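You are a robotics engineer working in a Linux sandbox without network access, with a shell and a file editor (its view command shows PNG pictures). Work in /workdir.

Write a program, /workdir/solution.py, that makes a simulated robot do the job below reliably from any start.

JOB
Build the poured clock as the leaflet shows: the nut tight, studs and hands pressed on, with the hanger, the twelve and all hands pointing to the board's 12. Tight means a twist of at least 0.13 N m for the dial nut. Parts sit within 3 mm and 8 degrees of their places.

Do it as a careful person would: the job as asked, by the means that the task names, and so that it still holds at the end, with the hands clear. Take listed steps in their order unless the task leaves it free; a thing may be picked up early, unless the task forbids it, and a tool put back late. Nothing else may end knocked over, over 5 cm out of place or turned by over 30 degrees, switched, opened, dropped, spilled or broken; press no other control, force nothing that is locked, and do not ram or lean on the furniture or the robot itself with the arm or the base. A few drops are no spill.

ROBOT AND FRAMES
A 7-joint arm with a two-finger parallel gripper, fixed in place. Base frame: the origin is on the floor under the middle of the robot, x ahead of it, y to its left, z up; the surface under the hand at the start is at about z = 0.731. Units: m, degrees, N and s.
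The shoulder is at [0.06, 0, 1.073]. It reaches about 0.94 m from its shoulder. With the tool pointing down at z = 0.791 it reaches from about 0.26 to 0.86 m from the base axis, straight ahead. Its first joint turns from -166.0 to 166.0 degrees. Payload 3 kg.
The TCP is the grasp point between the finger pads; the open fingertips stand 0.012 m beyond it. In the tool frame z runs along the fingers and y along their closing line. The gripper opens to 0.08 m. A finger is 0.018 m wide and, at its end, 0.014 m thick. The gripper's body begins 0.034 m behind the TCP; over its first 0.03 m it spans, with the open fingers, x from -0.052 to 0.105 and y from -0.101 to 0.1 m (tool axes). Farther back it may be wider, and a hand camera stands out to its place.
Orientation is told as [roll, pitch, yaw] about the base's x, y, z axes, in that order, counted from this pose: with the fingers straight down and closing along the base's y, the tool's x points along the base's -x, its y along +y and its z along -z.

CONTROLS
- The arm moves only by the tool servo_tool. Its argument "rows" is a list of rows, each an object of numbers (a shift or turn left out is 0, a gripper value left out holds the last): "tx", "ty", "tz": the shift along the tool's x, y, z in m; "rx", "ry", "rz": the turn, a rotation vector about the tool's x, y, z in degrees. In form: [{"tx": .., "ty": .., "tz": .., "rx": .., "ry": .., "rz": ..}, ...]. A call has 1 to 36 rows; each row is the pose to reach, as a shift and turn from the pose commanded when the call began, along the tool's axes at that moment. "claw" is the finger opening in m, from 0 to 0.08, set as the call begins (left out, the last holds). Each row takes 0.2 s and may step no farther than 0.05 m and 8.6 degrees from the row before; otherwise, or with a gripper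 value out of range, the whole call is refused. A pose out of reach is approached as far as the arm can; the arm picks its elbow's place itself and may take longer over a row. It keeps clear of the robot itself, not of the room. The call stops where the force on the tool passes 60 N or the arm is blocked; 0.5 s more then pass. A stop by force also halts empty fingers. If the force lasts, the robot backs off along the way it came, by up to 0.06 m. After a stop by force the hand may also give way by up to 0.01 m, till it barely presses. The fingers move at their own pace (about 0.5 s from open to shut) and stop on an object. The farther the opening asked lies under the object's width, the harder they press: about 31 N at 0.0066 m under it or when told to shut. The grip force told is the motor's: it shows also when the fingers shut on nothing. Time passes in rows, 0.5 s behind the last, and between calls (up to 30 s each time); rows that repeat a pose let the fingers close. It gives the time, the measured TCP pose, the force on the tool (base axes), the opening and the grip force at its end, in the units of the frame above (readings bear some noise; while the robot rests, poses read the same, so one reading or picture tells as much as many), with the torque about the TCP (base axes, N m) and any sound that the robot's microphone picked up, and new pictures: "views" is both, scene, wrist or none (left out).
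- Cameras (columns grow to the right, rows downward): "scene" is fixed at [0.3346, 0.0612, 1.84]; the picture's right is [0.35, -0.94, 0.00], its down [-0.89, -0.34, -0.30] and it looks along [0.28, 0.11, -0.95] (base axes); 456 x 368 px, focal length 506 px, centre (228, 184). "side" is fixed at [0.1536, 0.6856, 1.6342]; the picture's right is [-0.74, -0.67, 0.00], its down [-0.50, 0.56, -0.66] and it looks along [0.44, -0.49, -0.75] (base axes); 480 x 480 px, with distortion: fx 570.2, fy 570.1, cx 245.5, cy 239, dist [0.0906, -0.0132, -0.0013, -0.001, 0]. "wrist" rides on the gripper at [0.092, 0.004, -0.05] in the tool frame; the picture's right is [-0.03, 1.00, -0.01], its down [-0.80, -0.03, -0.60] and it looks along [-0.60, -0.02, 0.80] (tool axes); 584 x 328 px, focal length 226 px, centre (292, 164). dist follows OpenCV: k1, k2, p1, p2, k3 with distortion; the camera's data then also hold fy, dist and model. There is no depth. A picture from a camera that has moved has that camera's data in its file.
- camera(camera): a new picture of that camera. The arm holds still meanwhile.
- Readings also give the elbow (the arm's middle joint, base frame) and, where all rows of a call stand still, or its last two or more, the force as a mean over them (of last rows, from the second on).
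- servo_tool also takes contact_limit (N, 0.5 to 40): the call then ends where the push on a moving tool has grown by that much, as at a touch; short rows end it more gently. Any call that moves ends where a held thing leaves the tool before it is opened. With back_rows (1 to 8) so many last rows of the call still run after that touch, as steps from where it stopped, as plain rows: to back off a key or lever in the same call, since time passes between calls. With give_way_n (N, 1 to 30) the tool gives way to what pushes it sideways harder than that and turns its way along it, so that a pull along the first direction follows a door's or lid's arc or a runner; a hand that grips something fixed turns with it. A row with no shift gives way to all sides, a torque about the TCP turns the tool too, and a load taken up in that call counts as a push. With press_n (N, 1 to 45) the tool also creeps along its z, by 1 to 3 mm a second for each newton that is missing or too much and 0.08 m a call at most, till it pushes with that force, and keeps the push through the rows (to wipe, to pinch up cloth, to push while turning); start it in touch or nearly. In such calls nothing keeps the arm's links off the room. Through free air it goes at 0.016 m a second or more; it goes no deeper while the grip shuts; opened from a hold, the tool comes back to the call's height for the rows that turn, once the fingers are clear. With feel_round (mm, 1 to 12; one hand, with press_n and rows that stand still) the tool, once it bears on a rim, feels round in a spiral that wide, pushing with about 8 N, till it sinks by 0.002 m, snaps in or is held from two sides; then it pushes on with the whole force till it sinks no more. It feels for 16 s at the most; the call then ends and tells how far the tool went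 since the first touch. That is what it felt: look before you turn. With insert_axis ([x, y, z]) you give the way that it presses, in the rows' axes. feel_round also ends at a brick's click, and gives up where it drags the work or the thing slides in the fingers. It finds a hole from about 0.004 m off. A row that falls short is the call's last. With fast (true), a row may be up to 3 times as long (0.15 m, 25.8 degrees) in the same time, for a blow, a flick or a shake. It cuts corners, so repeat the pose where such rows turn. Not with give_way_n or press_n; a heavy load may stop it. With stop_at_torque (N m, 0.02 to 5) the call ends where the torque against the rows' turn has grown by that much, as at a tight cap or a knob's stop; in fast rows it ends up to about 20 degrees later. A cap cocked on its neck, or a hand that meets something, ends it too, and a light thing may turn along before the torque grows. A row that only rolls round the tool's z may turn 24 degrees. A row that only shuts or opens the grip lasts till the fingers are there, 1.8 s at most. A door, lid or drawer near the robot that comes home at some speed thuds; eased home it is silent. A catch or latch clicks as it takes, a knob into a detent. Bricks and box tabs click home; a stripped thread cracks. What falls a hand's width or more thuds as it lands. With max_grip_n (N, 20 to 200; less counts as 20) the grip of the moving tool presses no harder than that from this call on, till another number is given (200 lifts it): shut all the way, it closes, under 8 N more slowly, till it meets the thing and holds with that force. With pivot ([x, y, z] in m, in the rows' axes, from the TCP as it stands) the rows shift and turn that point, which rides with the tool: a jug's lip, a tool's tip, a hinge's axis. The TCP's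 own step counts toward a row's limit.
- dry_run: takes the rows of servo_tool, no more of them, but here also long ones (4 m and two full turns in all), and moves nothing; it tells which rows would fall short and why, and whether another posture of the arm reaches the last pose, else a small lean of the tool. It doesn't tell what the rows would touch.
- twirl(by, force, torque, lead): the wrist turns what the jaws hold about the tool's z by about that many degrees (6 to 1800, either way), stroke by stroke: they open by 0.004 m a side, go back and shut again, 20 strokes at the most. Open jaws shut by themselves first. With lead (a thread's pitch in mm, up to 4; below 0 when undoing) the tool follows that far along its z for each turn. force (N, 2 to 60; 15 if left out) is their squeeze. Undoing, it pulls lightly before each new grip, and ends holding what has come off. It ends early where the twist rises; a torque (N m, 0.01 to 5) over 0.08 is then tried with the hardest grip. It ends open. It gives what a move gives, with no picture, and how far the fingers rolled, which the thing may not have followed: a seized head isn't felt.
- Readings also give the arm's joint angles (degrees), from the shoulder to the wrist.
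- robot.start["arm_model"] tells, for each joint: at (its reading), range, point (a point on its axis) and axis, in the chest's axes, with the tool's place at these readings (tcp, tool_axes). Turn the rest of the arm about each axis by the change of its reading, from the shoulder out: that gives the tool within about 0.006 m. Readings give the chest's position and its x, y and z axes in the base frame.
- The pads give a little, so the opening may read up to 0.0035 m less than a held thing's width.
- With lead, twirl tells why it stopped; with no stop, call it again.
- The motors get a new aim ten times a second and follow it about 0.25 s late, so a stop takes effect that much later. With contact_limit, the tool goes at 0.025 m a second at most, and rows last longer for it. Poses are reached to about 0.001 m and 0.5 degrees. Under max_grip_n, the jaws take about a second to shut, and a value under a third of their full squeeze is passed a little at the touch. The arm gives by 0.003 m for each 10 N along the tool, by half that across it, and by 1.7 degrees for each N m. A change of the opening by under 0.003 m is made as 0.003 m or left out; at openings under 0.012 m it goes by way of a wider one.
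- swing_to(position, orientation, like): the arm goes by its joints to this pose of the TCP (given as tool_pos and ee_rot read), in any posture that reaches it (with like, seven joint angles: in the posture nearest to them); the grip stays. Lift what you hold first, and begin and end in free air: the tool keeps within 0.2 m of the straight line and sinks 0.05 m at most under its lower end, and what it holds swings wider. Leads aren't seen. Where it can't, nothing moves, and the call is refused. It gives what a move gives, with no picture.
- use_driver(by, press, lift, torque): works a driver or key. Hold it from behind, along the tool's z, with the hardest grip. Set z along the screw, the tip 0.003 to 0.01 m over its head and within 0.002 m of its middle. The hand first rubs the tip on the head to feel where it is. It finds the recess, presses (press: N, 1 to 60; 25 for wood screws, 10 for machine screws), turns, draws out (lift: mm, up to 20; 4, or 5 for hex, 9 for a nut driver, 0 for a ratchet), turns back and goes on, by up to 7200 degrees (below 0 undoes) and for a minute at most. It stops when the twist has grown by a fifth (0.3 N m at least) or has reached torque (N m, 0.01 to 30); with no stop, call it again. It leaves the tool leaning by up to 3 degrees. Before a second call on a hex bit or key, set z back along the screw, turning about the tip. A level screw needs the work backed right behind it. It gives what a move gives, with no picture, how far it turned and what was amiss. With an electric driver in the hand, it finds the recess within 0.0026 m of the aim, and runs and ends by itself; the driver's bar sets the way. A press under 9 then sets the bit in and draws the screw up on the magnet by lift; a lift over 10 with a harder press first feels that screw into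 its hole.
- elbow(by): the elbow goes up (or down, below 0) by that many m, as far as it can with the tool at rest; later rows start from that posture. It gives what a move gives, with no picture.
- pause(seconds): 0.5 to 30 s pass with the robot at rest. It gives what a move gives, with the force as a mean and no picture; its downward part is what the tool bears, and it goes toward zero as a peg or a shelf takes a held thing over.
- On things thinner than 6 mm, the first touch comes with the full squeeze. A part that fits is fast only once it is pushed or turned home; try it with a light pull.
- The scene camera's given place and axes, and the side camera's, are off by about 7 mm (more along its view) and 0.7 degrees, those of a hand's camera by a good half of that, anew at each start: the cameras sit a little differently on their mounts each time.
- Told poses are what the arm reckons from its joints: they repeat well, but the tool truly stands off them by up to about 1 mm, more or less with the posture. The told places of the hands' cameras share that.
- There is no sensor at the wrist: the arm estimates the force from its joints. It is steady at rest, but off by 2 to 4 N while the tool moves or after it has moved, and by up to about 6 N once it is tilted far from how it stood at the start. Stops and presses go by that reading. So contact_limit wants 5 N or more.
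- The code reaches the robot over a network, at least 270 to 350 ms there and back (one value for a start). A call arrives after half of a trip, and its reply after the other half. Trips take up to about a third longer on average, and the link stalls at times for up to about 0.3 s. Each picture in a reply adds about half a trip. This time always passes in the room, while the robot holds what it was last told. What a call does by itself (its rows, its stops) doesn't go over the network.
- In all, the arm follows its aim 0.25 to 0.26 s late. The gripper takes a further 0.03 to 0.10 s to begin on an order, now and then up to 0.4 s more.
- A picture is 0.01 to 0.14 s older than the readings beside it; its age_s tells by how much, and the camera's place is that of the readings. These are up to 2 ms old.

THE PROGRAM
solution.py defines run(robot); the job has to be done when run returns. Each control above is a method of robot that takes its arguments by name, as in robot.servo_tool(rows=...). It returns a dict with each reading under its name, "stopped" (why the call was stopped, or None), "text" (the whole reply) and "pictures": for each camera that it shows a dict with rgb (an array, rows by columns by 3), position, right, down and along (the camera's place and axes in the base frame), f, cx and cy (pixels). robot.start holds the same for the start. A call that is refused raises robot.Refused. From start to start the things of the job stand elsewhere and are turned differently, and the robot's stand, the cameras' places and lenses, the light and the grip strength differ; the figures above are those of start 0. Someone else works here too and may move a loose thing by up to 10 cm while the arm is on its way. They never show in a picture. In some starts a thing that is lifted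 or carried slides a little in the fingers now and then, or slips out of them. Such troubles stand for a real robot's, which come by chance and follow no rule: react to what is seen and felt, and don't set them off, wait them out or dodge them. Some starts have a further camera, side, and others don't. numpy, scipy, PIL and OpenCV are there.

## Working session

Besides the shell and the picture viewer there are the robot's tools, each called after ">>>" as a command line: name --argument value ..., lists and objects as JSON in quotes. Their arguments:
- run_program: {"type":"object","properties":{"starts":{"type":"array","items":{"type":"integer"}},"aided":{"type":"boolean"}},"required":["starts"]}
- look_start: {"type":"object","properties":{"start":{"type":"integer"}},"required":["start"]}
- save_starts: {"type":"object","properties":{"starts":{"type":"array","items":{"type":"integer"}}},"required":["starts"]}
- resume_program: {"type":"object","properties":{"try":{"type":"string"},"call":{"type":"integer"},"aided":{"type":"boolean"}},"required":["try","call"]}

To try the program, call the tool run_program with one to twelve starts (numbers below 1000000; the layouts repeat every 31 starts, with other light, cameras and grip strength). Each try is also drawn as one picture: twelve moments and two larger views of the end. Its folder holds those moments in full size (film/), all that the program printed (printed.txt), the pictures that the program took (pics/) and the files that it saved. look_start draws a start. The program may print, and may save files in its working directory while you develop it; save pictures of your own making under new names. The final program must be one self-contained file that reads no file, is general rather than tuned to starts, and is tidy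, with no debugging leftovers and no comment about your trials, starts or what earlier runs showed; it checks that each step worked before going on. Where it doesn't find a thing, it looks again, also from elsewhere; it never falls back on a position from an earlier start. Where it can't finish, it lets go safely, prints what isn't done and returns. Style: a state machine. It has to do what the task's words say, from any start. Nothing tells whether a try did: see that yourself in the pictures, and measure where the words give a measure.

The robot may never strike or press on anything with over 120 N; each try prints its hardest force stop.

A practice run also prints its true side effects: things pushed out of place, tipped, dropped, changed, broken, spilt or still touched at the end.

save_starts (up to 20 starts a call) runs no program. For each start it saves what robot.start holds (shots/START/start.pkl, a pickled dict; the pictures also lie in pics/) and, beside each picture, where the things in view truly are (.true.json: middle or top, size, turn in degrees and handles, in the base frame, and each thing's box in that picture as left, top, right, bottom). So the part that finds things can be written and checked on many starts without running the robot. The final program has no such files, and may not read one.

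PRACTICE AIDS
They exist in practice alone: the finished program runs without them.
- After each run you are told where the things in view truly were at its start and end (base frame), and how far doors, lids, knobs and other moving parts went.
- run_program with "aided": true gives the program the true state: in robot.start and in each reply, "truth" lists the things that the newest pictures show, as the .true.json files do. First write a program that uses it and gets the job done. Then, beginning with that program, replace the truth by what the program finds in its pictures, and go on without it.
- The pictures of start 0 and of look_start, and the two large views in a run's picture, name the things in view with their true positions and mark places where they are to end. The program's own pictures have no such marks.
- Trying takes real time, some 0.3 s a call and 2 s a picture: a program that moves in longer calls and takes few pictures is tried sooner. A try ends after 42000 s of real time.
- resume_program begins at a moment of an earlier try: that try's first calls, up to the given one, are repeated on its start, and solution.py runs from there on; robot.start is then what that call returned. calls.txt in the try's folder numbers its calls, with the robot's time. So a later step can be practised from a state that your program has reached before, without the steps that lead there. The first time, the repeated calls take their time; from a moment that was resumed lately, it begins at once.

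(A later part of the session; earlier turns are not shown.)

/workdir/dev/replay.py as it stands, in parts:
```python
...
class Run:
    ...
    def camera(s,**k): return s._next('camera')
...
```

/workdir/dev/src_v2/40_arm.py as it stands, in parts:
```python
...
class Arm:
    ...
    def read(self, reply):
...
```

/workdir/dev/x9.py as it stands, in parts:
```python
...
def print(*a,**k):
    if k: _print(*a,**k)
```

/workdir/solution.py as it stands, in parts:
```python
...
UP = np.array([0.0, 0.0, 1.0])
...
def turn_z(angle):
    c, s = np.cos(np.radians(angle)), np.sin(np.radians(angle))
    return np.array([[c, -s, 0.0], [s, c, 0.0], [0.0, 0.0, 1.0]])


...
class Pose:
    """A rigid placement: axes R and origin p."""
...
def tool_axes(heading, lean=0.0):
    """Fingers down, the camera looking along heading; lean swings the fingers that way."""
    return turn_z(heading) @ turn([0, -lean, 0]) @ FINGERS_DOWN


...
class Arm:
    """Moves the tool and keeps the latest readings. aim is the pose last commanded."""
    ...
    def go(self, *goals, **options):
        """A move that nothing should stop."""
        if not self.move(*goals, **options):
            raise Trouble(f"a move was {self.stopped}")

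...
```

```bash
cd /workdir; sed -n 1010,1175p solution.py; echo ......; awk '/^# -+ the nut|^# -+ the dial nut/{f=1} /^# -+ states: finding/{f=0} f' solution.py; grep -n "^# ---" solution.py
```

```text
            view = self.look_at(board.at(*point), *where)
            matches = search([view], tipped.shape, board.place(*point), board.size, (130, 110), 1.5,
                             ALL_YAWS if step.kind.pointed else [0], kind.colour, tipped.patches)
            yield from (spot for score, spot in matches if score > 0.55 and self.in_sight(spot.p, view, step))

    def in_sight(self, point, view, step):
        """Whether the step's part, lying at the point, would show in the view rather than something else."""
        others = [solid for other, some in self.solids.items() if other is not step and other.kind is not FACE
                  for solid in some]
        ray = self.board.local(np.linspace(point + UP * (step.kind.height + 2), view.camera.p, 80))
        here = self.board.local([point])
        apart = gaps_to(others, here)[0] > 1 and gaps_to_leaflet(here * [1, 1, 0])[0] > 25
        return apart and gaps_to(self.obstacles(step), ray).min() > 0

    def examine_stray(self, step, spot):
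        """Like examine, but from two sides, for a part that may lie at any height and in any attitude."""
        kind, size, here = step.loose_kind, self.board.size, self.board.local(spot.p)
        if kind is FACE:
            return self.examine(kind, spot)
        space, towards = min((length(centre - here[:2]) - radius, bearing(centre - here[:2]))
                             for centre, radius in ((np.zeros(2), FACE_RADIUS), (STAND, STAND_RADIUS)))
        past, apart = (space - 45, 40) if space < 60 and here[2] < STAND_TOP - 5 else (25, 65)
        views = [self.look_at(spot.p, towards + side * apart, past, 62) for side in (1, -1)]
        yaws = np.arange(0, 180, 15) if kind is BARE_STUD else np.r_[-18:19:3, 162:199:3] if kind.pointed else [0]
        sway = 4 * step.kind.pointed

        def match(attitude):
            tipped = kind.tipped(attitude)
            score, ground = best_match(search(views, tipped.shape, Pose(spot.p + UP * rise, turn_z(spot.yaw)), size,
                                              30, 1.2, yaws, kind.colour, tipped.patches)[0]
                                       for rise in range(-20, 21, 2))
            ground, quality = refine(views, tipped.shape, ground, size, [3, 3, 2, sway, sway, 8 * kind.pointed])
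            plausible = score > 0.55 and any(self.in_sight(ground.p, view, step) for view in views)
            gap = gaps_to(self.obstacles(step), self.board.local([ground.p]))[0]
            afloat = max(abs(gap) - 1.2, 0)
            quality = quality * plausible - 0.08 * afloat * (kind is BARE_STUD)
            rank = quality - 0.07 * min(afloat, 1) * bool(kind.point)
            return rank, quality, ground.raised(np.clip(-gap, 0, 3)) @ attitude

        _, quality, part = best_match(map(match, kind.attitudes))
        return (part, views[0]) if quality > (0.76 if kind.point else 0.65) else None

    def above(self, tool):
        """The tool raised over its part, and over all the rests."""
        return tool.raised(max(25, 47 - self.board.local(tool.p)[2]))

    def can_close(self, tool, step, opening):
        return self.allows(tool, opening, step) and self.allows(tool, step.kind.width * self.board.size - 2, step)

    def grasp(self, step, part, seat):
        """The tool's poses for taking the part and for putting it on its seat, as upright as can be, or None.
        A stud that lies on its side is taken from above, and so put in from beside the face."""
        kind, size, ahead = step.kind, self.board.size, self.board.pose.yaw
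        if part.tilt < 60:
            ways = [(*spot, *slant) for spot, *slant in product(kind.grips, range(-32, 33, 4), range(-6, 7, 3))]
            ways.sort(key=lambda way: np.abs(np.subtract(way, (*kind.grips[0], 0, 0))) @ [0.7, 15, 1, 3])
            takes = [0, 180] if kind.pointed or part.tilt > 25 else ALL_HEADINGS + ahead - part.yaw
            takes, puts = sorted(takes, key=lambda heading: abs(wrap(part.yaw + heading - ahead))), ALL_HEADINGS
        else:
            ways, takes = [(-2, 1.5, -70, 0), (-3.5, 1.5, -80, 0)], [0] * (kind is STUD)
            puts = ALL_HEADINGS + bearing(self.board.local(seat.p))
        for (x, z, lean, roll), heading in product(ways, takes):
            axes = tool_axes(heading, lean) @ turn([roll, 0, 0])
            tip = np.array([x, 0, z]) * size + UP * 7 * abs(np.sin(np.radians(lean)))
            on_part = Pose(tip - axes[:, 2] * FINGERTIP, axes)
            take = part @ on_part
            if self.can_close(take, step, kind.width + 12) and self.allows(self.above(take), 60, step):
                for goal in [seat] if kind.pointed else [Pose(seat.p, turn_z(ahead + put - heading)) for put in puts]:
                    if self.allows((goal @ on_part).raised(7), kind.width + 8, step):
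                        return take, goal @ on_part
        return None

    def clearing_move(self, step, part, seat):
        """The tool's poses for taking the part any which way and for laying it out, or None."""
        opening = step.kind.width + 18
        for take, puts in clearing_ways(self.board, step.kind, part):
            if self.can_close(take, step, opening) and self.allows(take.raised(3), opening, step):
                puts = [put for put in puts if self.allows(put.raised(1), opening, step)]
                handy = (put for put in puts if self.grasp(step, put @ take.inverse() @ part, seat))
                if puts:
                    return take, next(handy, puts[0])
        return None

    def dragging_move(self, step, part):
        """The shut fingertips on top of the part, and the shortest shift that brings it where the hand has room."""
        kind, outward = step.kind, bearing(part.p - self.board.pose.p)
        top = part.p + UP * kind.height * self.board.size

        def free(tools):
            return all(self.allows(tool.raised(0.5), 0, step) for tool in tools)

        leaning = [Pose(top, tool_axes(outward + swing, lean)) @ Pose([8, 0, -FINGERTIP])
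                   for lean in (-20, -30, -38, -46) for swing in ALL_HEADINGS[:9]]
        leaning = [tool for tool in leaning if free([tool, tool.raised(5)])]
        upright = [Pose(top + UP * FINGERTIP, tool_axes(heading + (part.yaw if kind.pointed else outward)))
                   for heading in (0, 180)]
        for distance, swing in product(range(30, 200, 20), ALL_HEADINGS[:13]):
            shift = turn_z(outward + swing)[:, 0] * distance
            if any(all(self.can_close(tool.shifted(shift * share), step, kind.width + 18) for share in (0.8, 1))
                   for tool in upright):
                for tool in leaning:
                    if free(tool.shifted(shift * share) for share in np.linspace(0.1, 1, 10)):
                        return tool, shift
        raise Trouble("it cannot be reached where it lies")

    def straddle(self, step, head):
        """The open hand with one fingertip on a stud's head and the other just over the far side of the face."""
        inward = bearing(self.board.pose.p - head)
        slope = np.degrees(np.arcsin((head[2] - self.board.at(0, 0, FACE_TOP)[2] - 2.5) / (80 + FINGER_THICKNESS)))
        for swing in (25, -25, 35, -35):
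            across = turn_z(inward + swing) @ turn([0, slope, 0])
            tools = [Pose(head + across @ [42, 0, FINGERTIP], across @ tool_axes(side)) for side in (90, -90)]
            for tool in sorted(tools, key=self.arm.twist):
                if self.allows(tool.raised(2), 80, step):
                    return tool
        raise Trouble("there is no room to press it")


# ---------------------------------------------------------------- the face

BITE, SHUT_BITE, FACE_TILT = 21.0, 25.0, 18.0  # the face slides deeper in as the jaws shut
FACE_DRAG = 3.0  # the nut drags the face clockwise, so it is set this much ahead


def under_rim(face, radius, heading, pitch, opening, bite=BITE):
    """The tool, pitched down along the heading, with its lower finger under the face's rim."""
    inward = np.cross(turn_z(heading)[:, 1], face.R[:, 2])
    frame = Pose(face.p - inward * radius, turn_z(heading) @ turn([0, pitch, 0]))
    return frame @ Pose([bite - FINGERTIP, 0, opening / 2], tool_axes(0, 90) @ turn_z(-90))


def taking_poses(board, face, heading):
    """The open jaws' way onto the rim of the face as it lies on its stand."""
    at_rim = under_rim(face.raised(-1), FACE_RADIUS * board.size, heading, 26, 80)
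    before = at_rim.shifted(-at_rim.R[:, 2] * 30)
    return [before.raised(15), before, at_rim]


def laying_poses(board, heading):
    """The face leaning on the far posts, and the tool as it holds it, has let it down and has left it."""
    seat = board.place(0, 0, POST_TOP, FACE_DRAG)
    radius, along = FACE_RADIUS * board.size, turn_z(heading)[:, 0]
    far_posts = max(along @ (board.at(*post, POST_TOP) - seat.p) for post in POSTS) + 6 * board.size
    leaning = Pose(seat.p + UP * (1 + far_posts * np.tan(np.radians(FACE_TILT))),
                   turn(turn_z(heading)[:, 1] * FACE_TILT) @ seat.R)
    down = under_rim(seat.raised(-1), radius, heading, 27, 80)
    return leaning, [under_rim(leaning, radius, heading, FACE_TILT, FACE_THICKNESS * board.size, SHUT_BITE),
                     down, down.shifted(-along * 35)]


def face_headings(bench, step, face):
    """The pairs of headings for taking and for laying the face that leave the hand room, best first."""
    board = bench.board

    def free(poses):
        return all(bench.arm.overreach(pose) < -8 and bench.room(pose, 80, step) >= 0 for pose in poses)

    takes = [heading for heading in board.pose.yaw - 51 + np.array(sorted(range(-40, 111, 2), key=abs))
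             if free(taking_poses(board, face, heading))]
    lays = [heading for heading in board.pose.yaw - 78 + np.array(sorted(range(-10, 19, 2), key=abs))
            if free(laying_poses(board, heading)[1])]
    if not takes or not lays:
        raise Trouble("there is no room to take it by its rim")
    return [(take, lay) for take in takes[:5] if abs(take - takes[0]) < 10 for lay in lays[:5]]


......
# ---------------------------------------------------------------- the nut

STROKE, NIP = 280.0, 90.0
TIGHT = 0.25        # N m: the 0.13 asked for, and room for the noise of the arm's torque reading
NUT_SHORT = 78.4    # the nut's height just before it bears on the washer
OVER_WASHER = 79.6  # the lowest that the fingertips go beside the nut


def turn_nut(bench, angle, tip_z=OVER_WASHER, **options):
    """Grips the nut afresh and turns it clockwise by the angle; False if the twist stopped the stroke."""
    arm, board = bench.arm, bench.board
    first = bearing(board.pose.p - arm.shoulder) + 45 + np.sign(angle) * STROKE / 2

    def tool(turned):
        tip = board.at(0, 0, max(tip_z - max(turned, 0) / 360 * THREAD_PITCH, OVER_WASHER))
        return Pose(tip + UP * FINGERTIP, tool_axes(first - turned))

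    arm.jaws(NUT.width + 10)
    if length(arm.aim.p - tool(0).p) > 6:
        bench.travel(tool(0).raised(35))
        arm.settle(tool(0).raised(8))
        arm.sink(tool(0).p[2])
    arm.go(tool(0), tool(0))
    arm.shut(NUT.width * board.size)
    if not arm.holds(NUT.width * board.size):
        raise Trouble("it is not on the thread")
    return arm.follow([tool(turned) for turned in np.linspace(0, angle, int(abs(angle) / 20.1) + 2)[1:]], **options)


# ---------------------------------------------------------------- what the states share

class Job:
    """What is known about the work so far."""

    def __init__(self, robot):
        self.robot, self.arm = robot, Arm(robot)
        self.bench = None
        self.cameras = {}           # the true places of the fixed cameras
        self.face = None            # the face's pose once it is on the shaft
        self.to_do = list(LEAFLET)
        self.flaws = []             # what is amiss with parts that are fitted and cannot be changed
        self.begin_step()

    def begin_step(self):
        self.visits = Counter()     # how often each state has run for this step
        self.part = None            # where its part was last seen lying
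        self.view = None            # the view in which it was seen
        self.take = None            # the tool's pose when it took the part
        self.hold = None            # the part's pose in the tool's frame while it is held
        self.mishap = None          # where it last left the jaws, away from its seat
        self.put = None             # the tool's pose for putting it on its seat
        self.heading = None         # the direction in which the hand takes, and then lays, the face
        self.lead = FACE_DRAG       # how far ahead the face is set before the nut is tightened
        self.fast = False           # whether it has snapped home or come tight

    @property
    def step(self):
        return self.to_do[0]

    @property
    def board(self):
        return self.bench.board

    def seat(self):
        if self.step.kind is STUD:
            hole = turn_z(-30 * self.step.hour) @ [STUD_CIRCLE, 0, FACE_THICKNESS]
            return self.face @ Pose(hole * self.board.size)
        return self.board.place(0, 0, self.step.seat_z, self.step.lead)

    def take_last_stud(self):
        """Goes on with the last stud's hole instead: the hand can reach it from the side."""
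        first, solids = self.step, self.bench.solids
        last = max((step for step in self.to_do if step.kind is STUD), key=LEAFLET.index)
        self.to_do.sort(key=lambda step: (step is not last, LEAFLET.index(step)))
        solids[first], solids[last] = solids[last], solids[first]

    def askew(self, pose):
        """How far a part points away from the board's 12."""
        return wrap(pose.yaw - self.board.pose.yaw)

    def gripping(self):
        kind = self.step.kind
        return self.arm.holds(kind.width * self.board.size) and (kind is RUBBER or self.arm.reply["grip_force"] > 1)

    def close_on_part(self, on_the_ground):
        """A hard grip would fold the rubber washer, and ride up over any thin part that lies on the ground."""
        arm, kind = self.arm, self.step.kind
        if kind is RUBBER:
            arm.pinch(kind.width * self.board.size, 0.7)
        elif kind.thin and on_the_ground:
            arm.move(arm.aim.raised(-1.5))
            arm.pinch(kind.width * self.board.size, 10)
        else:
            arm.shut(kind.width * self.board.size)

    def turn_on_shaft(self, angle):
        shaft = Pose(self.board.pose.p)
        self.arm.go(shaft @ Pose(R=turn_z(angle)) @ shaft.inverse() @ self.arm.aim)

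    def release(self, rise):
        self.arm.jaws(self.step.kind.width + 8)
        self.hold = None
        self.arm.go(self.arm.aim.raised(rise), pace=15)

    def empty_hand(self):
        """Puts what the jaws still hold back where it was taken, and draws the open hand away."""
        arm, kind = self.arm, self.step.kind
        if self.hold is not None and self.gripping() and not self.fast:
            self.bench.travel(self.bench.above(self.take), pace=20)
            arm.sink(self.take.p[2])
        self.hold = None
        if kind is FACE:
            arm.open_wide()
        else:
            arm.jaws(max(arm.opening, kind.width) + 8)
        arm.move(arm.within_reach(arm.aim.shifted(-35 * arm.aim.R[:, 2])), pace=10)
        arm.move(arm.within_reach(arm.aim.raised(max(self.board.at(0, 0, TRAVEL_Z)[2] + 40 - arm.aim.p[2], 0))))

    def fixed_views(self):
        for name, camera in self.cameras.items():
            view = View(self.robot.camera(camera=name)["pictures"][name])
            view.camera = camera
            yield view

    def sight_board(self):
        """Follows the board, by the fixed cameras, if it has been pushed over the table."""
        board, views = self.board, list(self.fixed_views())
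        if views:
            _, seen = search(views, board_shape, board.pose, board.size, 110, 3, np.arange(-15, 15.1, 0.5))[0]
            seen, quality = refine(views, board_shape, seen, board.size, [3, 3, 0, 0, 0, 0.5], (3, 2, 1.5))
            if quality > 0.4 and (length(seen.p - board.pose.p) > 4 or abs(self.askew(seen)) > 0.6):
                board.pose = seen
                self.sight_clock()

    def sight_clock(self, swing=0):
        """Looks at the clock from two sides, new ones after a setback, and updates the places of shaft and face."""
        board, size, first = self.board, self.board.size, swing + 20 * (self.visits["recover"] % 3)
        views = [self.bench.look_at(board.at(0, 0, FACE_TOP), heading, 15, 75) for heading in (first, first + 90)]
        if self.face is None:
            shape, guess, yaws = nest_shape, board.pose, [0]
        else:
            shape, guess, yaws = face_shape, board.place(0, 0, POST_TOP), ALL_YAWS
        _, seen = search(views, shape, guess, size, 14, 1, yaws)[0]
        seen, quality = refine(views, shape, seen, size, [3, 3, 0.2, 0, 0, 3])
        shaft, _ = refine(views, shaft_shape(min(self.step.seat_z + self.step.kind.height, 93)),
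                          board.pose.shifted((seen.p - board.pose.p) * [1, 1, 0]), size,
                          [0.5, 0.5, 0, 0, 0, 0], (2, 1.5, 1.5))
        if quality < 0.55:
            raise Trouble("the clock does not look as it should")
        if self.face is None:
            board.pose = Pose(shaft.p, seen.R)
        else:
            board.pose, self.face = shaft, seen
        return views

    def see_on_seat(self):
        """Whether the part shows on its seat. A glint can blur it, so a no is confirmed from elsewhere."""
        kind, size = self.step.kind, self.board.size
        yaws, heights = ALL_YAWS if kind.pointed else [0], range(7) if kind is NUT else [0]
        for swing in (0, -45):
            views = self.sight_clock(swing)
            score, part = best_match(search(views, kind.shape, self.seat().raised(height), size, 1.4, 0.7, yaws,
                                            kind.colour, kind.patches)[0] for height in heights)
            part, quality = refine(views, kind.shape, part, size, [1, 1, 2, 0, 0, 5 * kind.pointed])
            if score > kind.likeness - 0.1 * self.fast and quality > 0.5:
                self.part, self.view = part.raised(max(self.seat().p[2] - part.p[2], 0)), views[0]
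                return True
        return False

    def second_look(self):
        """Makes sure that the part still lies where it was seen; gives the small correction to its place."""
        kind = self.step.kind if self.part.tilt < 25 else self.step.loose_kind
        shape, size, view = kind.tipped(Pose(R=self.part.R)).shape, self.board.size, self.arm.look()
        seen, _ = refine([self.view, view], shape, Pose(self.part.p), size,
                         [3, 3, 0.3, 0, 0, 5 * self.step.kind.pointed])
        _, quality = refine([view], shape, seen, size, [0.3, 0.3, 0, 0, 0, 0], (2,))
        if quality < 0.45 or length(seen.p - self.part.p) > 2:
            raise Trouble("it is no longer where it was")
        return seen.p - self.part.p

    def see_in_hand(self):
        """Corrects the hold if the hand camera shows that the part has slid, tipped or turned in the jaws."""
        kind, size, view = self.step.kind, self.board.size, self.arm.look()
        expected = view.tool @ self.hold

        def fitted(guess, sway):
            return refine([view], kind.shape, guess, size, [3, 0.5, sway / 6, 0, sway, 5 * kind.pointed], (5, 4, 3, 2))

        seen, quality = fitted(expected, 0)
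        if quality < 0.7:
            tips, yaws = (range(-16, 17, 8), np.arange(-24, 25, 2)) if kind.pointed else ([0], [0])
            guesses = [search([view], kind.shape, expected @ pitched(tip), size, (reach, 0), 0.5, yaws,
                              kind.colour, kind.patches)[0][1] for tip in tips for reach in (0, 8)]
            guesses += [expected @ Pose(R=turn_z(yaw)) for yaw in yaws[::2]]
            seen, quality = max((fitted(guess, 6 * kind.pointed) for guess in guesses), key=lambda match: match[1])
            if quality < 0.78:
                return
        slide = expected.inverse() @ seen
        change = np.r_[slide.p, turn_vector(slide.R)]
        noise = [1.8, np.inf, np.inf, np.inf, 3, np.inf if kind is HANGER else 1]
        self.hold = self.hold.nudged(change * (np.abs(change) > noise))

    def askew_in_hand(self):
        """How far the part in the jaws is seen to point away from the 12, and whether it shows clearly."""
        kind, size, view = self.step.kind, self.board.size, self.arm.look()
        _, seen = search([view], kind.shape, view.tool @ self.hold, size, 3, 0.6, np.arange(-39, 40, 1.5),
                         kind.colour, kind.patches)[0]
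        seen, quality = refine([view], kind.shape, seen, size, [2, 1, 0.5, 0, 0, 3])
        return self.askew(seen), quality > 0.66

    def see_face_in_hand(self):
        """Corrects the hold by the fixed cameras; False if the arm hides the face from all of them."""
        for view in self.fixed_views():
            _, seen = search([view], face_shape, self.arm.pose @ self.hold, self.board.size, 20, 1,
                             np.arange(-16, 17, 2.0))[0]
            seen, quality = refine([view], face_shape, seen, self.board.size, [4, 4, 0, 0, 0, 3], (2, 2, 1.5))
            if quality > 0.55:
                self.hold = self.arm.pose.inverse() @ seen
                return True
        return False


25:# ---------------------------------------------------------------- geometry
151:# ---------------------------------------------------------------- the kit's drawing
364:# ---------------------------------------------------------------- seeing
554:# ---------------------------------------------------------------- the arm
735:# ---------------------------------------------------------------- room for the hand
788:# ---------------------------------------------------------------- calibration
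867:# ---------------------------------------------------------------- working at the board
1128:# ---------------------------------------------------------------- the face
1217:# ---------------------------------------------------------------- the nut
1246:# ---------------------------------------------------------------- what the states share
1439:# ---------------------------------------------------------------- states: finding and fetching
1568:# ---------------------------------------------------------------- states: fitting
1726:# ---------------------------------------------------------------- states: the face
1795:# ---------------------------------------------------------------- states: setbacks and the end
```

```bash
cd /workdir; cat dev/mk.sh; cat dev/resn.py | head -60; ls dev | tr '\n' ' '; for s in 127 129 131; do tail -1 runs/085_start$s/calls.txt; done; python3 - <<'E'
import json,glob
f=sorted(glob.glob('/workdir/shots/0/pics/*.true.json') or glob.glob('/workdir/shots/*/pics/*.true.json'))[0]
print(f, open(f).read()[:700])
E
```

```text
#!/bin/bash
# mk.sh [experiment.py]
cd /workdir; cat src/*.py ${1:+dev/$1} dev/rec.py > solution.py; python3 -m py_compile solution.py
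# resn.py RUN:CALL:state ...: one solution.py that resumes at any of these moments (picked by the tool's place)
import sys,pickle,base64,os
A=[]
for a in sys.argv[1:]:
    r,n,state=a.split(':');n=int(n)
    L,S,off=pickle.load(open(f'/workdir/runs/{r}/log.pkl','rb'))
    st={k:v for k,v in L[0][2].items() if k not in('truth','text')};st['pictures']={c:{**p,'rgb':None} for c,p in st['pictures'].items()}
    c=[s for s in S if s[0]==n];snap=list(([s for s in c if s[1]==state] or c)[0]);snap[1]=state
    A.append(([o['tool_pos'] for _,_,o in L[:n-off+1] if 'tool_pos' in o][-1],(st,snap)))
os.system('/workdir/dev/mk.sh '+os.environ.get('EXP',''))
open('/workdir/solution.py','a').write(f'''
import base64
_ALL=_pk.loads(base64.b64decode({base64.b64encode(pickle.dumps(A))!r}))
_run2=run
def run(robot):
    global _RES
    _RES=min(_ALL,key=lambda a:length(np.subtract(a[0],robot.pause(seconds=0.5)['tool_pos'])))[1]
    _run2(robot)
''')
base0.py cal4.pkl drops.py ds_hands.pkl ds_hands.py ds_hands2.pkl ds_hands2.py dsh.py e1.py e2.py e3.py e3a.py e4.py e5.py ed.py exst.py final.py final_v1.py final_v2.py fit1.py fit2.py fit3.py fit4.py fit5.py geo.py hg.py hg2.py hy.py judge.py lg.sh lib.py linkage.py mk.sh mkstate.py mont.py nut.py ortho.py rec.py replay.py replay_old.py res.py resn.py show.py sm.sh src_ctx2 src_ctx5a src_ctx6 src_ctx8 src_v1 src_v2 state.py t1.py t10.py t11.py t12.py t13.py t14.py t15.py t16.py t17.py t18.py t19.py t2.py t20.py t21.py t22.py t23.py t24.py t25.py t26.py t27.py t28.py t29.py t3.py t30.py t4.py t40.py t41.py t42.py t43.py t44.py t45.py t46.py t5.py t6.py t7.py t8.py t9.py t_board.py tab.py tr.sh truth.py ts.sh tt.sh turns.py x1.py x10.py x11.py x12.py x2.py x20.py x3.py x4.py x5.py x6.py x7.py x8.py x9.py 487 832.4 s servo_tool
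506 964.9 s servo_tool
544 1151.7 s servo_tool
/workdir/shots/0/pics/000_scene.true.json {"time_s": 0.0, "things": [{"name": "clock hanger", "centre": [0.712, 0.405, 0.764], "size": [0.023, 0.059, 0.016], "yaw": -60.0, "tilt": 0, "foot_top_z": [0.756, 0.772], "box": [131, 121, 143, 143]}, {"name": "rubber washer", "centre": [0.623, 0.353, 0.763], "size": [0.023, 0.023, 0.002], "yaw": -60.0, "tilt": 0, "foot_top_z": [0.762, 0.764], "box": [137, 169, 148, 179]}, {"name": "poured clock face", "centre": [0.87, 0.022, 0.801], "size": [0.171, 0.17, 0.006], "yaw": -56.0, "tilt": 0, "foot_top_z": [0.798, 0.804], "box": [282, 85, 358, 156]}, {"name": "brass washer", "centre": [0.593, 0.401, 0.762], "size": [0.019, 0.019, 0.002], "yaw": -64.0, "tilt": 0, "foot_top_z": [0.762, 0.763], "box
```

```bash
cd /workdir; cat > dev/peek_tail.py <<'E'


def run(robot):
    """Practice only: moves the arm away from the finished clock and reports the hidden parts."""
    arm = Arm.__new__(Arm)
    arm.robot, arm.sounds, arm.false_alarms = robot, "", 0
    arm.read(robot.pause(seconds=0.5))
    arm.aim, arm.shoulder = arm.pose, np.array([60.0, 0, 1073])
    known = {}

    def look(tag):
        for name in ("scene", "side", "wrist"):
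            with suppress(robot.Refused):
                truth = robot.camera(camera=name).get("truth") or []
                for thing in truth["things"] if isinstance(truth, dict) else truth:
                    known[thing["name"]] = thing
        for name in ("clock hanger", "rubber washer", "brass washer", "clock movement", "clock work board"):
            if name in known:
                print(tag, {k: known[name][k] for k in ("name", "centre", "yaw", "tilt")})

    look("first")
    face, yaw = np.array(known["poured clock face"]["centre"]) * 1000, known["clock work board"]["yaw"] + 90
    back = face - turn_z(yaw)[:, 0] * 175
    arm.go(Pose([*back[:2], arm.pose.p[2]], tool_axes(yaw)))
    arm.go(Pose(back - UP * 5, tool_axes(yaw, 32)), pace=15)
    look("low")
    if "clock hanger" not in known or "rubber washer" not in known:
        arm.go(Pose(back + UP * 100, tool_axes(yaw)))
        aside = face + turn_z(yaw + 160)[:, 0] * 350
        arm.go(Pose(aside + UP * 200, tool_axes(yaw)))
        look("aside")
E
cat dev/final_v2.py dev/peek_tail.py > solution.py; python3 -m py_compile solution.py && echo built
```

```text
built
```

>>> resume_program --try "085_start127" --call 487 --aided true

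```text
start 127: the program ran to its end; ended at 843 s after 9 calls; force stops 0; side effects: none; picture: runs/086_start127/film.png
truly, at the start (base frame, m): clock hanger middle [0.788, 0.085, 0.757], turned -79.0 degrees; rubber washer middle [0.685, 0.065, 0.756], turned -79.0 degrees; poured clock face middle [0.815, -0.333, 0.795], turned 96.0 degrees; brass washer middle [0.676, 0.121, 0.755], turned -107.0 degrees; dial nut middle [0.615, 0.052, 0.754], turned -90.0 degrees; hour stud middle [0.64, -0.276, 0.753], turned -173.0 degrees; hour stud middle [0.648, -0.32, 0.753], turned 51.0 degrees; hour stud middle [0.657, -0.364, 0.753], turned -103.0 degrees; hour stud middle [0.666, -0.408, 0.753], turned -113.0 degrees; hour hand middle [0.578, 0.162, 0.755], turned 122.0 degrees; minute hand middle [0.718, 0.188, 0.755], turned -79.0 degrees; second hand middle [0.641, 0.241, 0.757], turned -79.0 degrees
truly, at the end (base frame, m): rubber washer middle [0.734, -0.081, 0.805], turned -94.0 degrees; poured clock face middle [0.735, -0.081, 0.809], turned -78.0 degrees; dial nut middle [0.734, -0.082, 0.816], turned -2.0 degrees; hour stud middle [0.801, -0.067, 0.814], turned -172.0 degrees; hour stud middle [0.749, -0.148, 0.814], turned 51.0 degrees; hour stud middle [0.668, -0.096, 0.814], turned -103.0 degrees; hour stud middle [0.72, -0.015, 0.814], turned -113.0 degrees; hour hand middle [0.747, -0.079, 0.824], turned -78.0 degrees; minute hand middle [0.761, -0.077, 0.831], turned -79.0 degrees; second hand middle [0.762, -0.077, 0.839], turned -80.0 degrees; clock work board middle [0.715, -0.086, 0.765], turned -79.0 degrees; clock movement middle [0.734, -0.082, 0.813], turned -79.0 degrees; clock leaflet middle [0.97, -0.036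, 0.856], turned -79.0 degrees
first {'name': 'clock hanger', 'centre': [0.752, -0.077, 0.796], 'yaw': -77.0, 'tilt': 0}
first {'name': 'rubber washer', 'centre': [0.734, -0.081, 0.805], 'yaw': -94.0, 'tilt': 0}
first {'name': 'brass washer', 'centre': [0.735, -0.082, 0.812], 'yaw': -114.0, 'tilt': 0}
first {'name': 'clock movement', 'centre': [0.734, -0.082, 0.813], 'yaw': -79.0, 'tilt': 0}
first {'name': 'clock work board', 'centre': [0.715, -0.086, 0.765], 'yaw': -79.0, 'tilt': 0}
low {'name': 'clock hanger', 'centre': [0.752, -0.077, 0.796], 'yaw': -77.0, 'tilt': 0}
low {'name': 'rubber washer', 'centre': [0.734, -0.081, 0.805], 'yaw': -94.0, 'tilt': 0}
low {'name': 'brass washer', 'centre': [0.735, -0.082, 0.812], 'yaw': -114.0, 'tilt': 0}
low {'name': 'clock movement', 'centre': [0.734, -0.082, 0.813], 'yaw': -79.0, 'tilt': 0}
low {'name': 'clock work board', 'centre': [0.715, -0.086, 0.765], 'yaw': -79.0, 'tilt': 0}
```

>>> resume_program --try "085_start129" --call 506 --aided true

```text
start 129: the program ran to its end; ended at 976 s after 9 calls; force stops 0; side effects: none; picture: runs/087_start129/film.png
truly, at the start (base frame, m): clock hanger middle [0.787, 0.11, 0.76], turned -79.0 degrees; rubber washer middle [0.68, 0.089, 0.758], turned -79.0 degrees; poured clock face middle [0.817, -0.32, 0.799], turned -71.0 degrees; brass washer middle [0.668, 0.148, 0.758], turned 96.0 degrees; dial nut middle [0.607, 0.073, 0.756], turned -68.0 degrees; hour stud middle [0.633, -0.266, 0.756], turned -115.0 degrees; hour stud middle [0.642, -0.312, 0.756], turned -69.0 degrees; hour stud middle [0.651, -0.358, 0.756], turned 145.0 degrees; hour stud middle [0.66, -0.404, 0.756], turned -127.0 degrees; hour hand middle [0.57, 0.185, 0.758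], turned 88.0 degrees; minute hand middle [0.714, 0.217, 0.758], turned -79.0 degrees; second hand middle [0.634, 0.273, 0.76], turned -79.0 degrees
truly, at the end (base frame, m): rubber washer middle [0.73, -0.064, 0.81], turned -66.0 degrees; poured clock face middle [0.73, -0.064, 0.814], turned -80.0 degrees; hour stud middle [0.8, -0.052, 0.82], turned -112.0 degrees; hour stud middle [0.742, -0.134, 0.82], turned -69.0 degrees; hour stud middle [0.661, -0.076, 0.82], turned 135.0 degrees; hour stud middle [0.719, 0.006, 0.82], turned -130.0 degrees; hour hand middle [0.744, -0.061, 0.83], turned -79.0 degrees; minute hand middle [0.757, -0.059, 0.837], turned -79.0 degrees; second hand middle [0.759, -0.058, 0.845], turned -78.0 degrees; clock work board middle [0.71, -0.068, 0.768], turned -79.0 degrees; clock movement middle [0.73, -0.064, 0.818], turned -79.0 degrees; clock leaflet middle [0.982, -0.029, 0.858], turned -79.0 degrees
first {'name': 'clock hanger', 'centre': [0.749, -0.059, 0.8], 'yaw': -75.0, 'tilt': 0}
first {'name': 'rubber washer', 'centre': [0.73, -0.064, 0.81], 'yaw': -66.0, 'tilt': 0}
first {'name': 'brass washer', 'centre': [0.73, -0.064, 0.818], 'yaw': 85.0, 'tilt': 0}
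first {'name': 'clock movement', 'centre': [0.73, -0.064, 0.818], 'yaw': -79.0, 'tilt': 0}
first {'name': 'clock work board', 'centre': [0.71, -0.068, 0.768], 'yaw': -79.0, 'tilt': 0}
low {'name': 'clock hanger', 'centre': [0.749, -0.059, 0.8], 'yaw': -75.0, 'tilt': 0}
low {'name': 'rubber washer', 'centre': [0.73, -0.064, 0.81], 'yaw': -66.0, 'tilt': 0}
low {'name': 'brass washer', 'centre': [0.73, -0.064, 0.818], 'yaw': 85.0, 'tilt': 0}
low {'name': 'clock movement', 'centre': [0.73, -0.064, 0.818], 'yaw': -79.0, 'tilt': 0}
low {'name': 'clock work board', 'centre': [0.71, -0.068, 0.768], 'yaw': -79.0, 'tilt': 0}
```

>>> resume_program --try "085_start131" --call 544 --aided true

```text
start 131: the program ran to its end; ended at 1165 s after 9 calls; force stops 0; side effects: none; picture: runs/088_start131/film.png
truly, at the start (base frame, m): clock hanger middle [0.75, 0.093, 0.766], turned -82.0 degrees; rubber washer middle [0.65, 0.079, 0.764], turned -82.0 degrees; poured clock face middle [0.752, -0.316, 0.802], turned 85.0 degrees; brass washer middle [0.642, 0.134, 0.764], turned -96.0 degrees; dial nut middle [0.582, 0.069, 0.762], turned 89.0 degrees; hour stud middle [0.588, -0.249, 0.762], turned 18.0 degrees; hour stud middle [0.595, -0.293, 0.762], turned 162.0 degrees; hour stud middle [0.601, -0.336, 0.762], turned -83.0 degrees; hour stud middle [0.607, -0.379, 0.762], turned 108.0 degrees; hour hand middle [0.559, 0.181, 0.764], turned -78.0 degrees; minute hand middle [0.688, 0.197, 0.764], turned -82.0 degrees; second hand middle [0.616, 0.253, 0.765], turned -82.0 degrees; clock movement middle [0.689, -0.066, 0.819], turned -82.0 degrees
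truly, at the end (base frame, m): rubber washer middle [0.69, -0.066, 0.812], turned -97.0 degrees; poured clock face middle [0.691, -0.067, 0.816], turned -81.0 degrees; dial nut middle [0.69, -0.066, 0.823], turned 32.0 degrees; hour stud middle [0.756, -0.056, 0.821], turned 18.0 degrees; hour stud middle [0.701, -0.132, 0.821], turned 159.0 degrees; hour stud middle [0.625, -0.077, 0.821], turned -88.0 degrees; hour stud middle [0.68, -0.001, 0.821], turned 110.0 degrees; hour hand middle [0.703, -0.064, 0.83], turned -82.0 degrees; minute hand middle [0.716, -0.062, 0.837], turned -82.0 degrees; second hand middle [0.718, -0.063, 0.845], turned -82.0 degrees; clock work board middle [0.671, -0.069, 0.773], turned -82.0 degrees; clock movement middle [0.69, -0.066, 0.819], turned -82.0 degrees; clock leaflet middle [0.93, -0.024, 0.866], turned -82.0 degrees
first {'name': 'clock hanger', 'centre': [0.708, -0.063, 0.803], 'yaw': -80.0, 'tilt': 0}
first {'name': 'rubber washer', 'centre': [0.69, -0.066, 0.812], 'yaw': -97.0, 'tilt': 0}
first {'name': 'brass washer', 'centre': [0.69, -0.067, 0.819], 'yaw': -98.0, 'tilt': 0}
first {'name': 'clock movement', 'centre': [0.69, -0.066, 0.819], 'yaw': -82.0, 'tilt': 0}
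first {'name': 'clock work board', 'centre': [0.671, -0.069, 0.773], 'yaw': -82.0, 'tilt': 0}
low {'name': 'clock hanger', 'centre': [0.708, -0.063, 0.803], 'yaw': -80.0, 'tilt': 0}
low {'name': 'rubber washer', 'centre': [0.69, -0.066, 0.812], 'yaw': -97.0, 'tilt': 0}
low {'name': 'brass washer', 'centre': [0.69, -0.067, 0.819], 'yaw': -98.0, 'tilt': 0}
low {'name': 'clock movement', 'centre': [0.69, -0.066, 0.819], 'yaw': -82.0, 'tilt': 0}
low {'name': 'clock work board', 'centre': [0.671, -0.069, 0.773], 'yaw': -82.0, 'tilt': 0}
```

```bash
cd /workdir; cp dev/final_v2.py solution.py; for s in 124 136; do cmp solution.py runs/085_start$s/solution.py && echo "same as tried on $s"; done; python3 -m py_compile solution.py && echo compiles; grep -c "^def run" solution.py; grep -nE "trace|truth|pickle|[^_]open\(|imwrite|Practice|\.save" solution.py; tail -20 solution.py; echo; grep -H -v ": fitted" runs/085_start*/printed.txt | cut -c1-170
```

```text
same as tried on 124
same as tried on 136
compiles
2

STATES = {state.__name__.replace("_", " "): state for state in (
    survey, find, grip, lay_out, drag_out, carry, lower, let_go, check, next_step,
    turn_face, grip_face, carry_face, lay_face,
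    run_nut_down, aim_face, tighten, slacken,
    press_stud, press_hand, press_down, straighten, recover, finish)}
PATIENCE = 10  # how often a state may run for one step


def run(robot):
    job, state = Job(robot), "survey"
    while state:
        job.visits[state] += 1
        if job.visits[state] > PATIENCE:
            state = "finish"
        try:
            state = STATES[state](job)
        except (Trouble, robot.Refused) as trouble:
            print(f"{job.step.name}, {state}: {trouble}")
            state = "recover"

runs/085_start124/printed.txt:The clock is built.
runs/085_start125/printed.txt:The clock is built.
runs/085_start127/printed.txt:face, grip face: a move was out of reach in row 3 (row 3: joint 6 at its end (1 is at the shoulder); short by 0.006 m and 0.0 degrees)
runs/085_start127/printed.txt:The clock is built.
runs/085_start128/printed.txt:The clock is built.
runs/085_start129/printed.txt:hour hand, carry: a move was stopped in row 18: the held thing left the tool; the commanded pose is now the measured one
runs/085_start129/printed.txt:hour hand, grip: the fingers met something on their way down
runs/085_start129/printed.txt:The clock is built.
runs/085_start130/printed.txt:The clock is built.
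runs/085_start131/printed.txt:second hand, carry: a move was stopped in row 9: the held thing left the tool; the commanded pose is now the measured one
runs/085_start131/printed.txt:second hand, lay out: the jaws did not close on it
runs/085_start131/printed.txt:The clock is built.
runs/085_start132/printed.txt:The clock is built.
runs/085_start133/printed.txt:The clock is built.
runs/085_start134/printed.txt:The clock is built.
runs/085_start135/printed.txt:The clock is built.
runs/085_start136/printed.txt:The clock is built.
```

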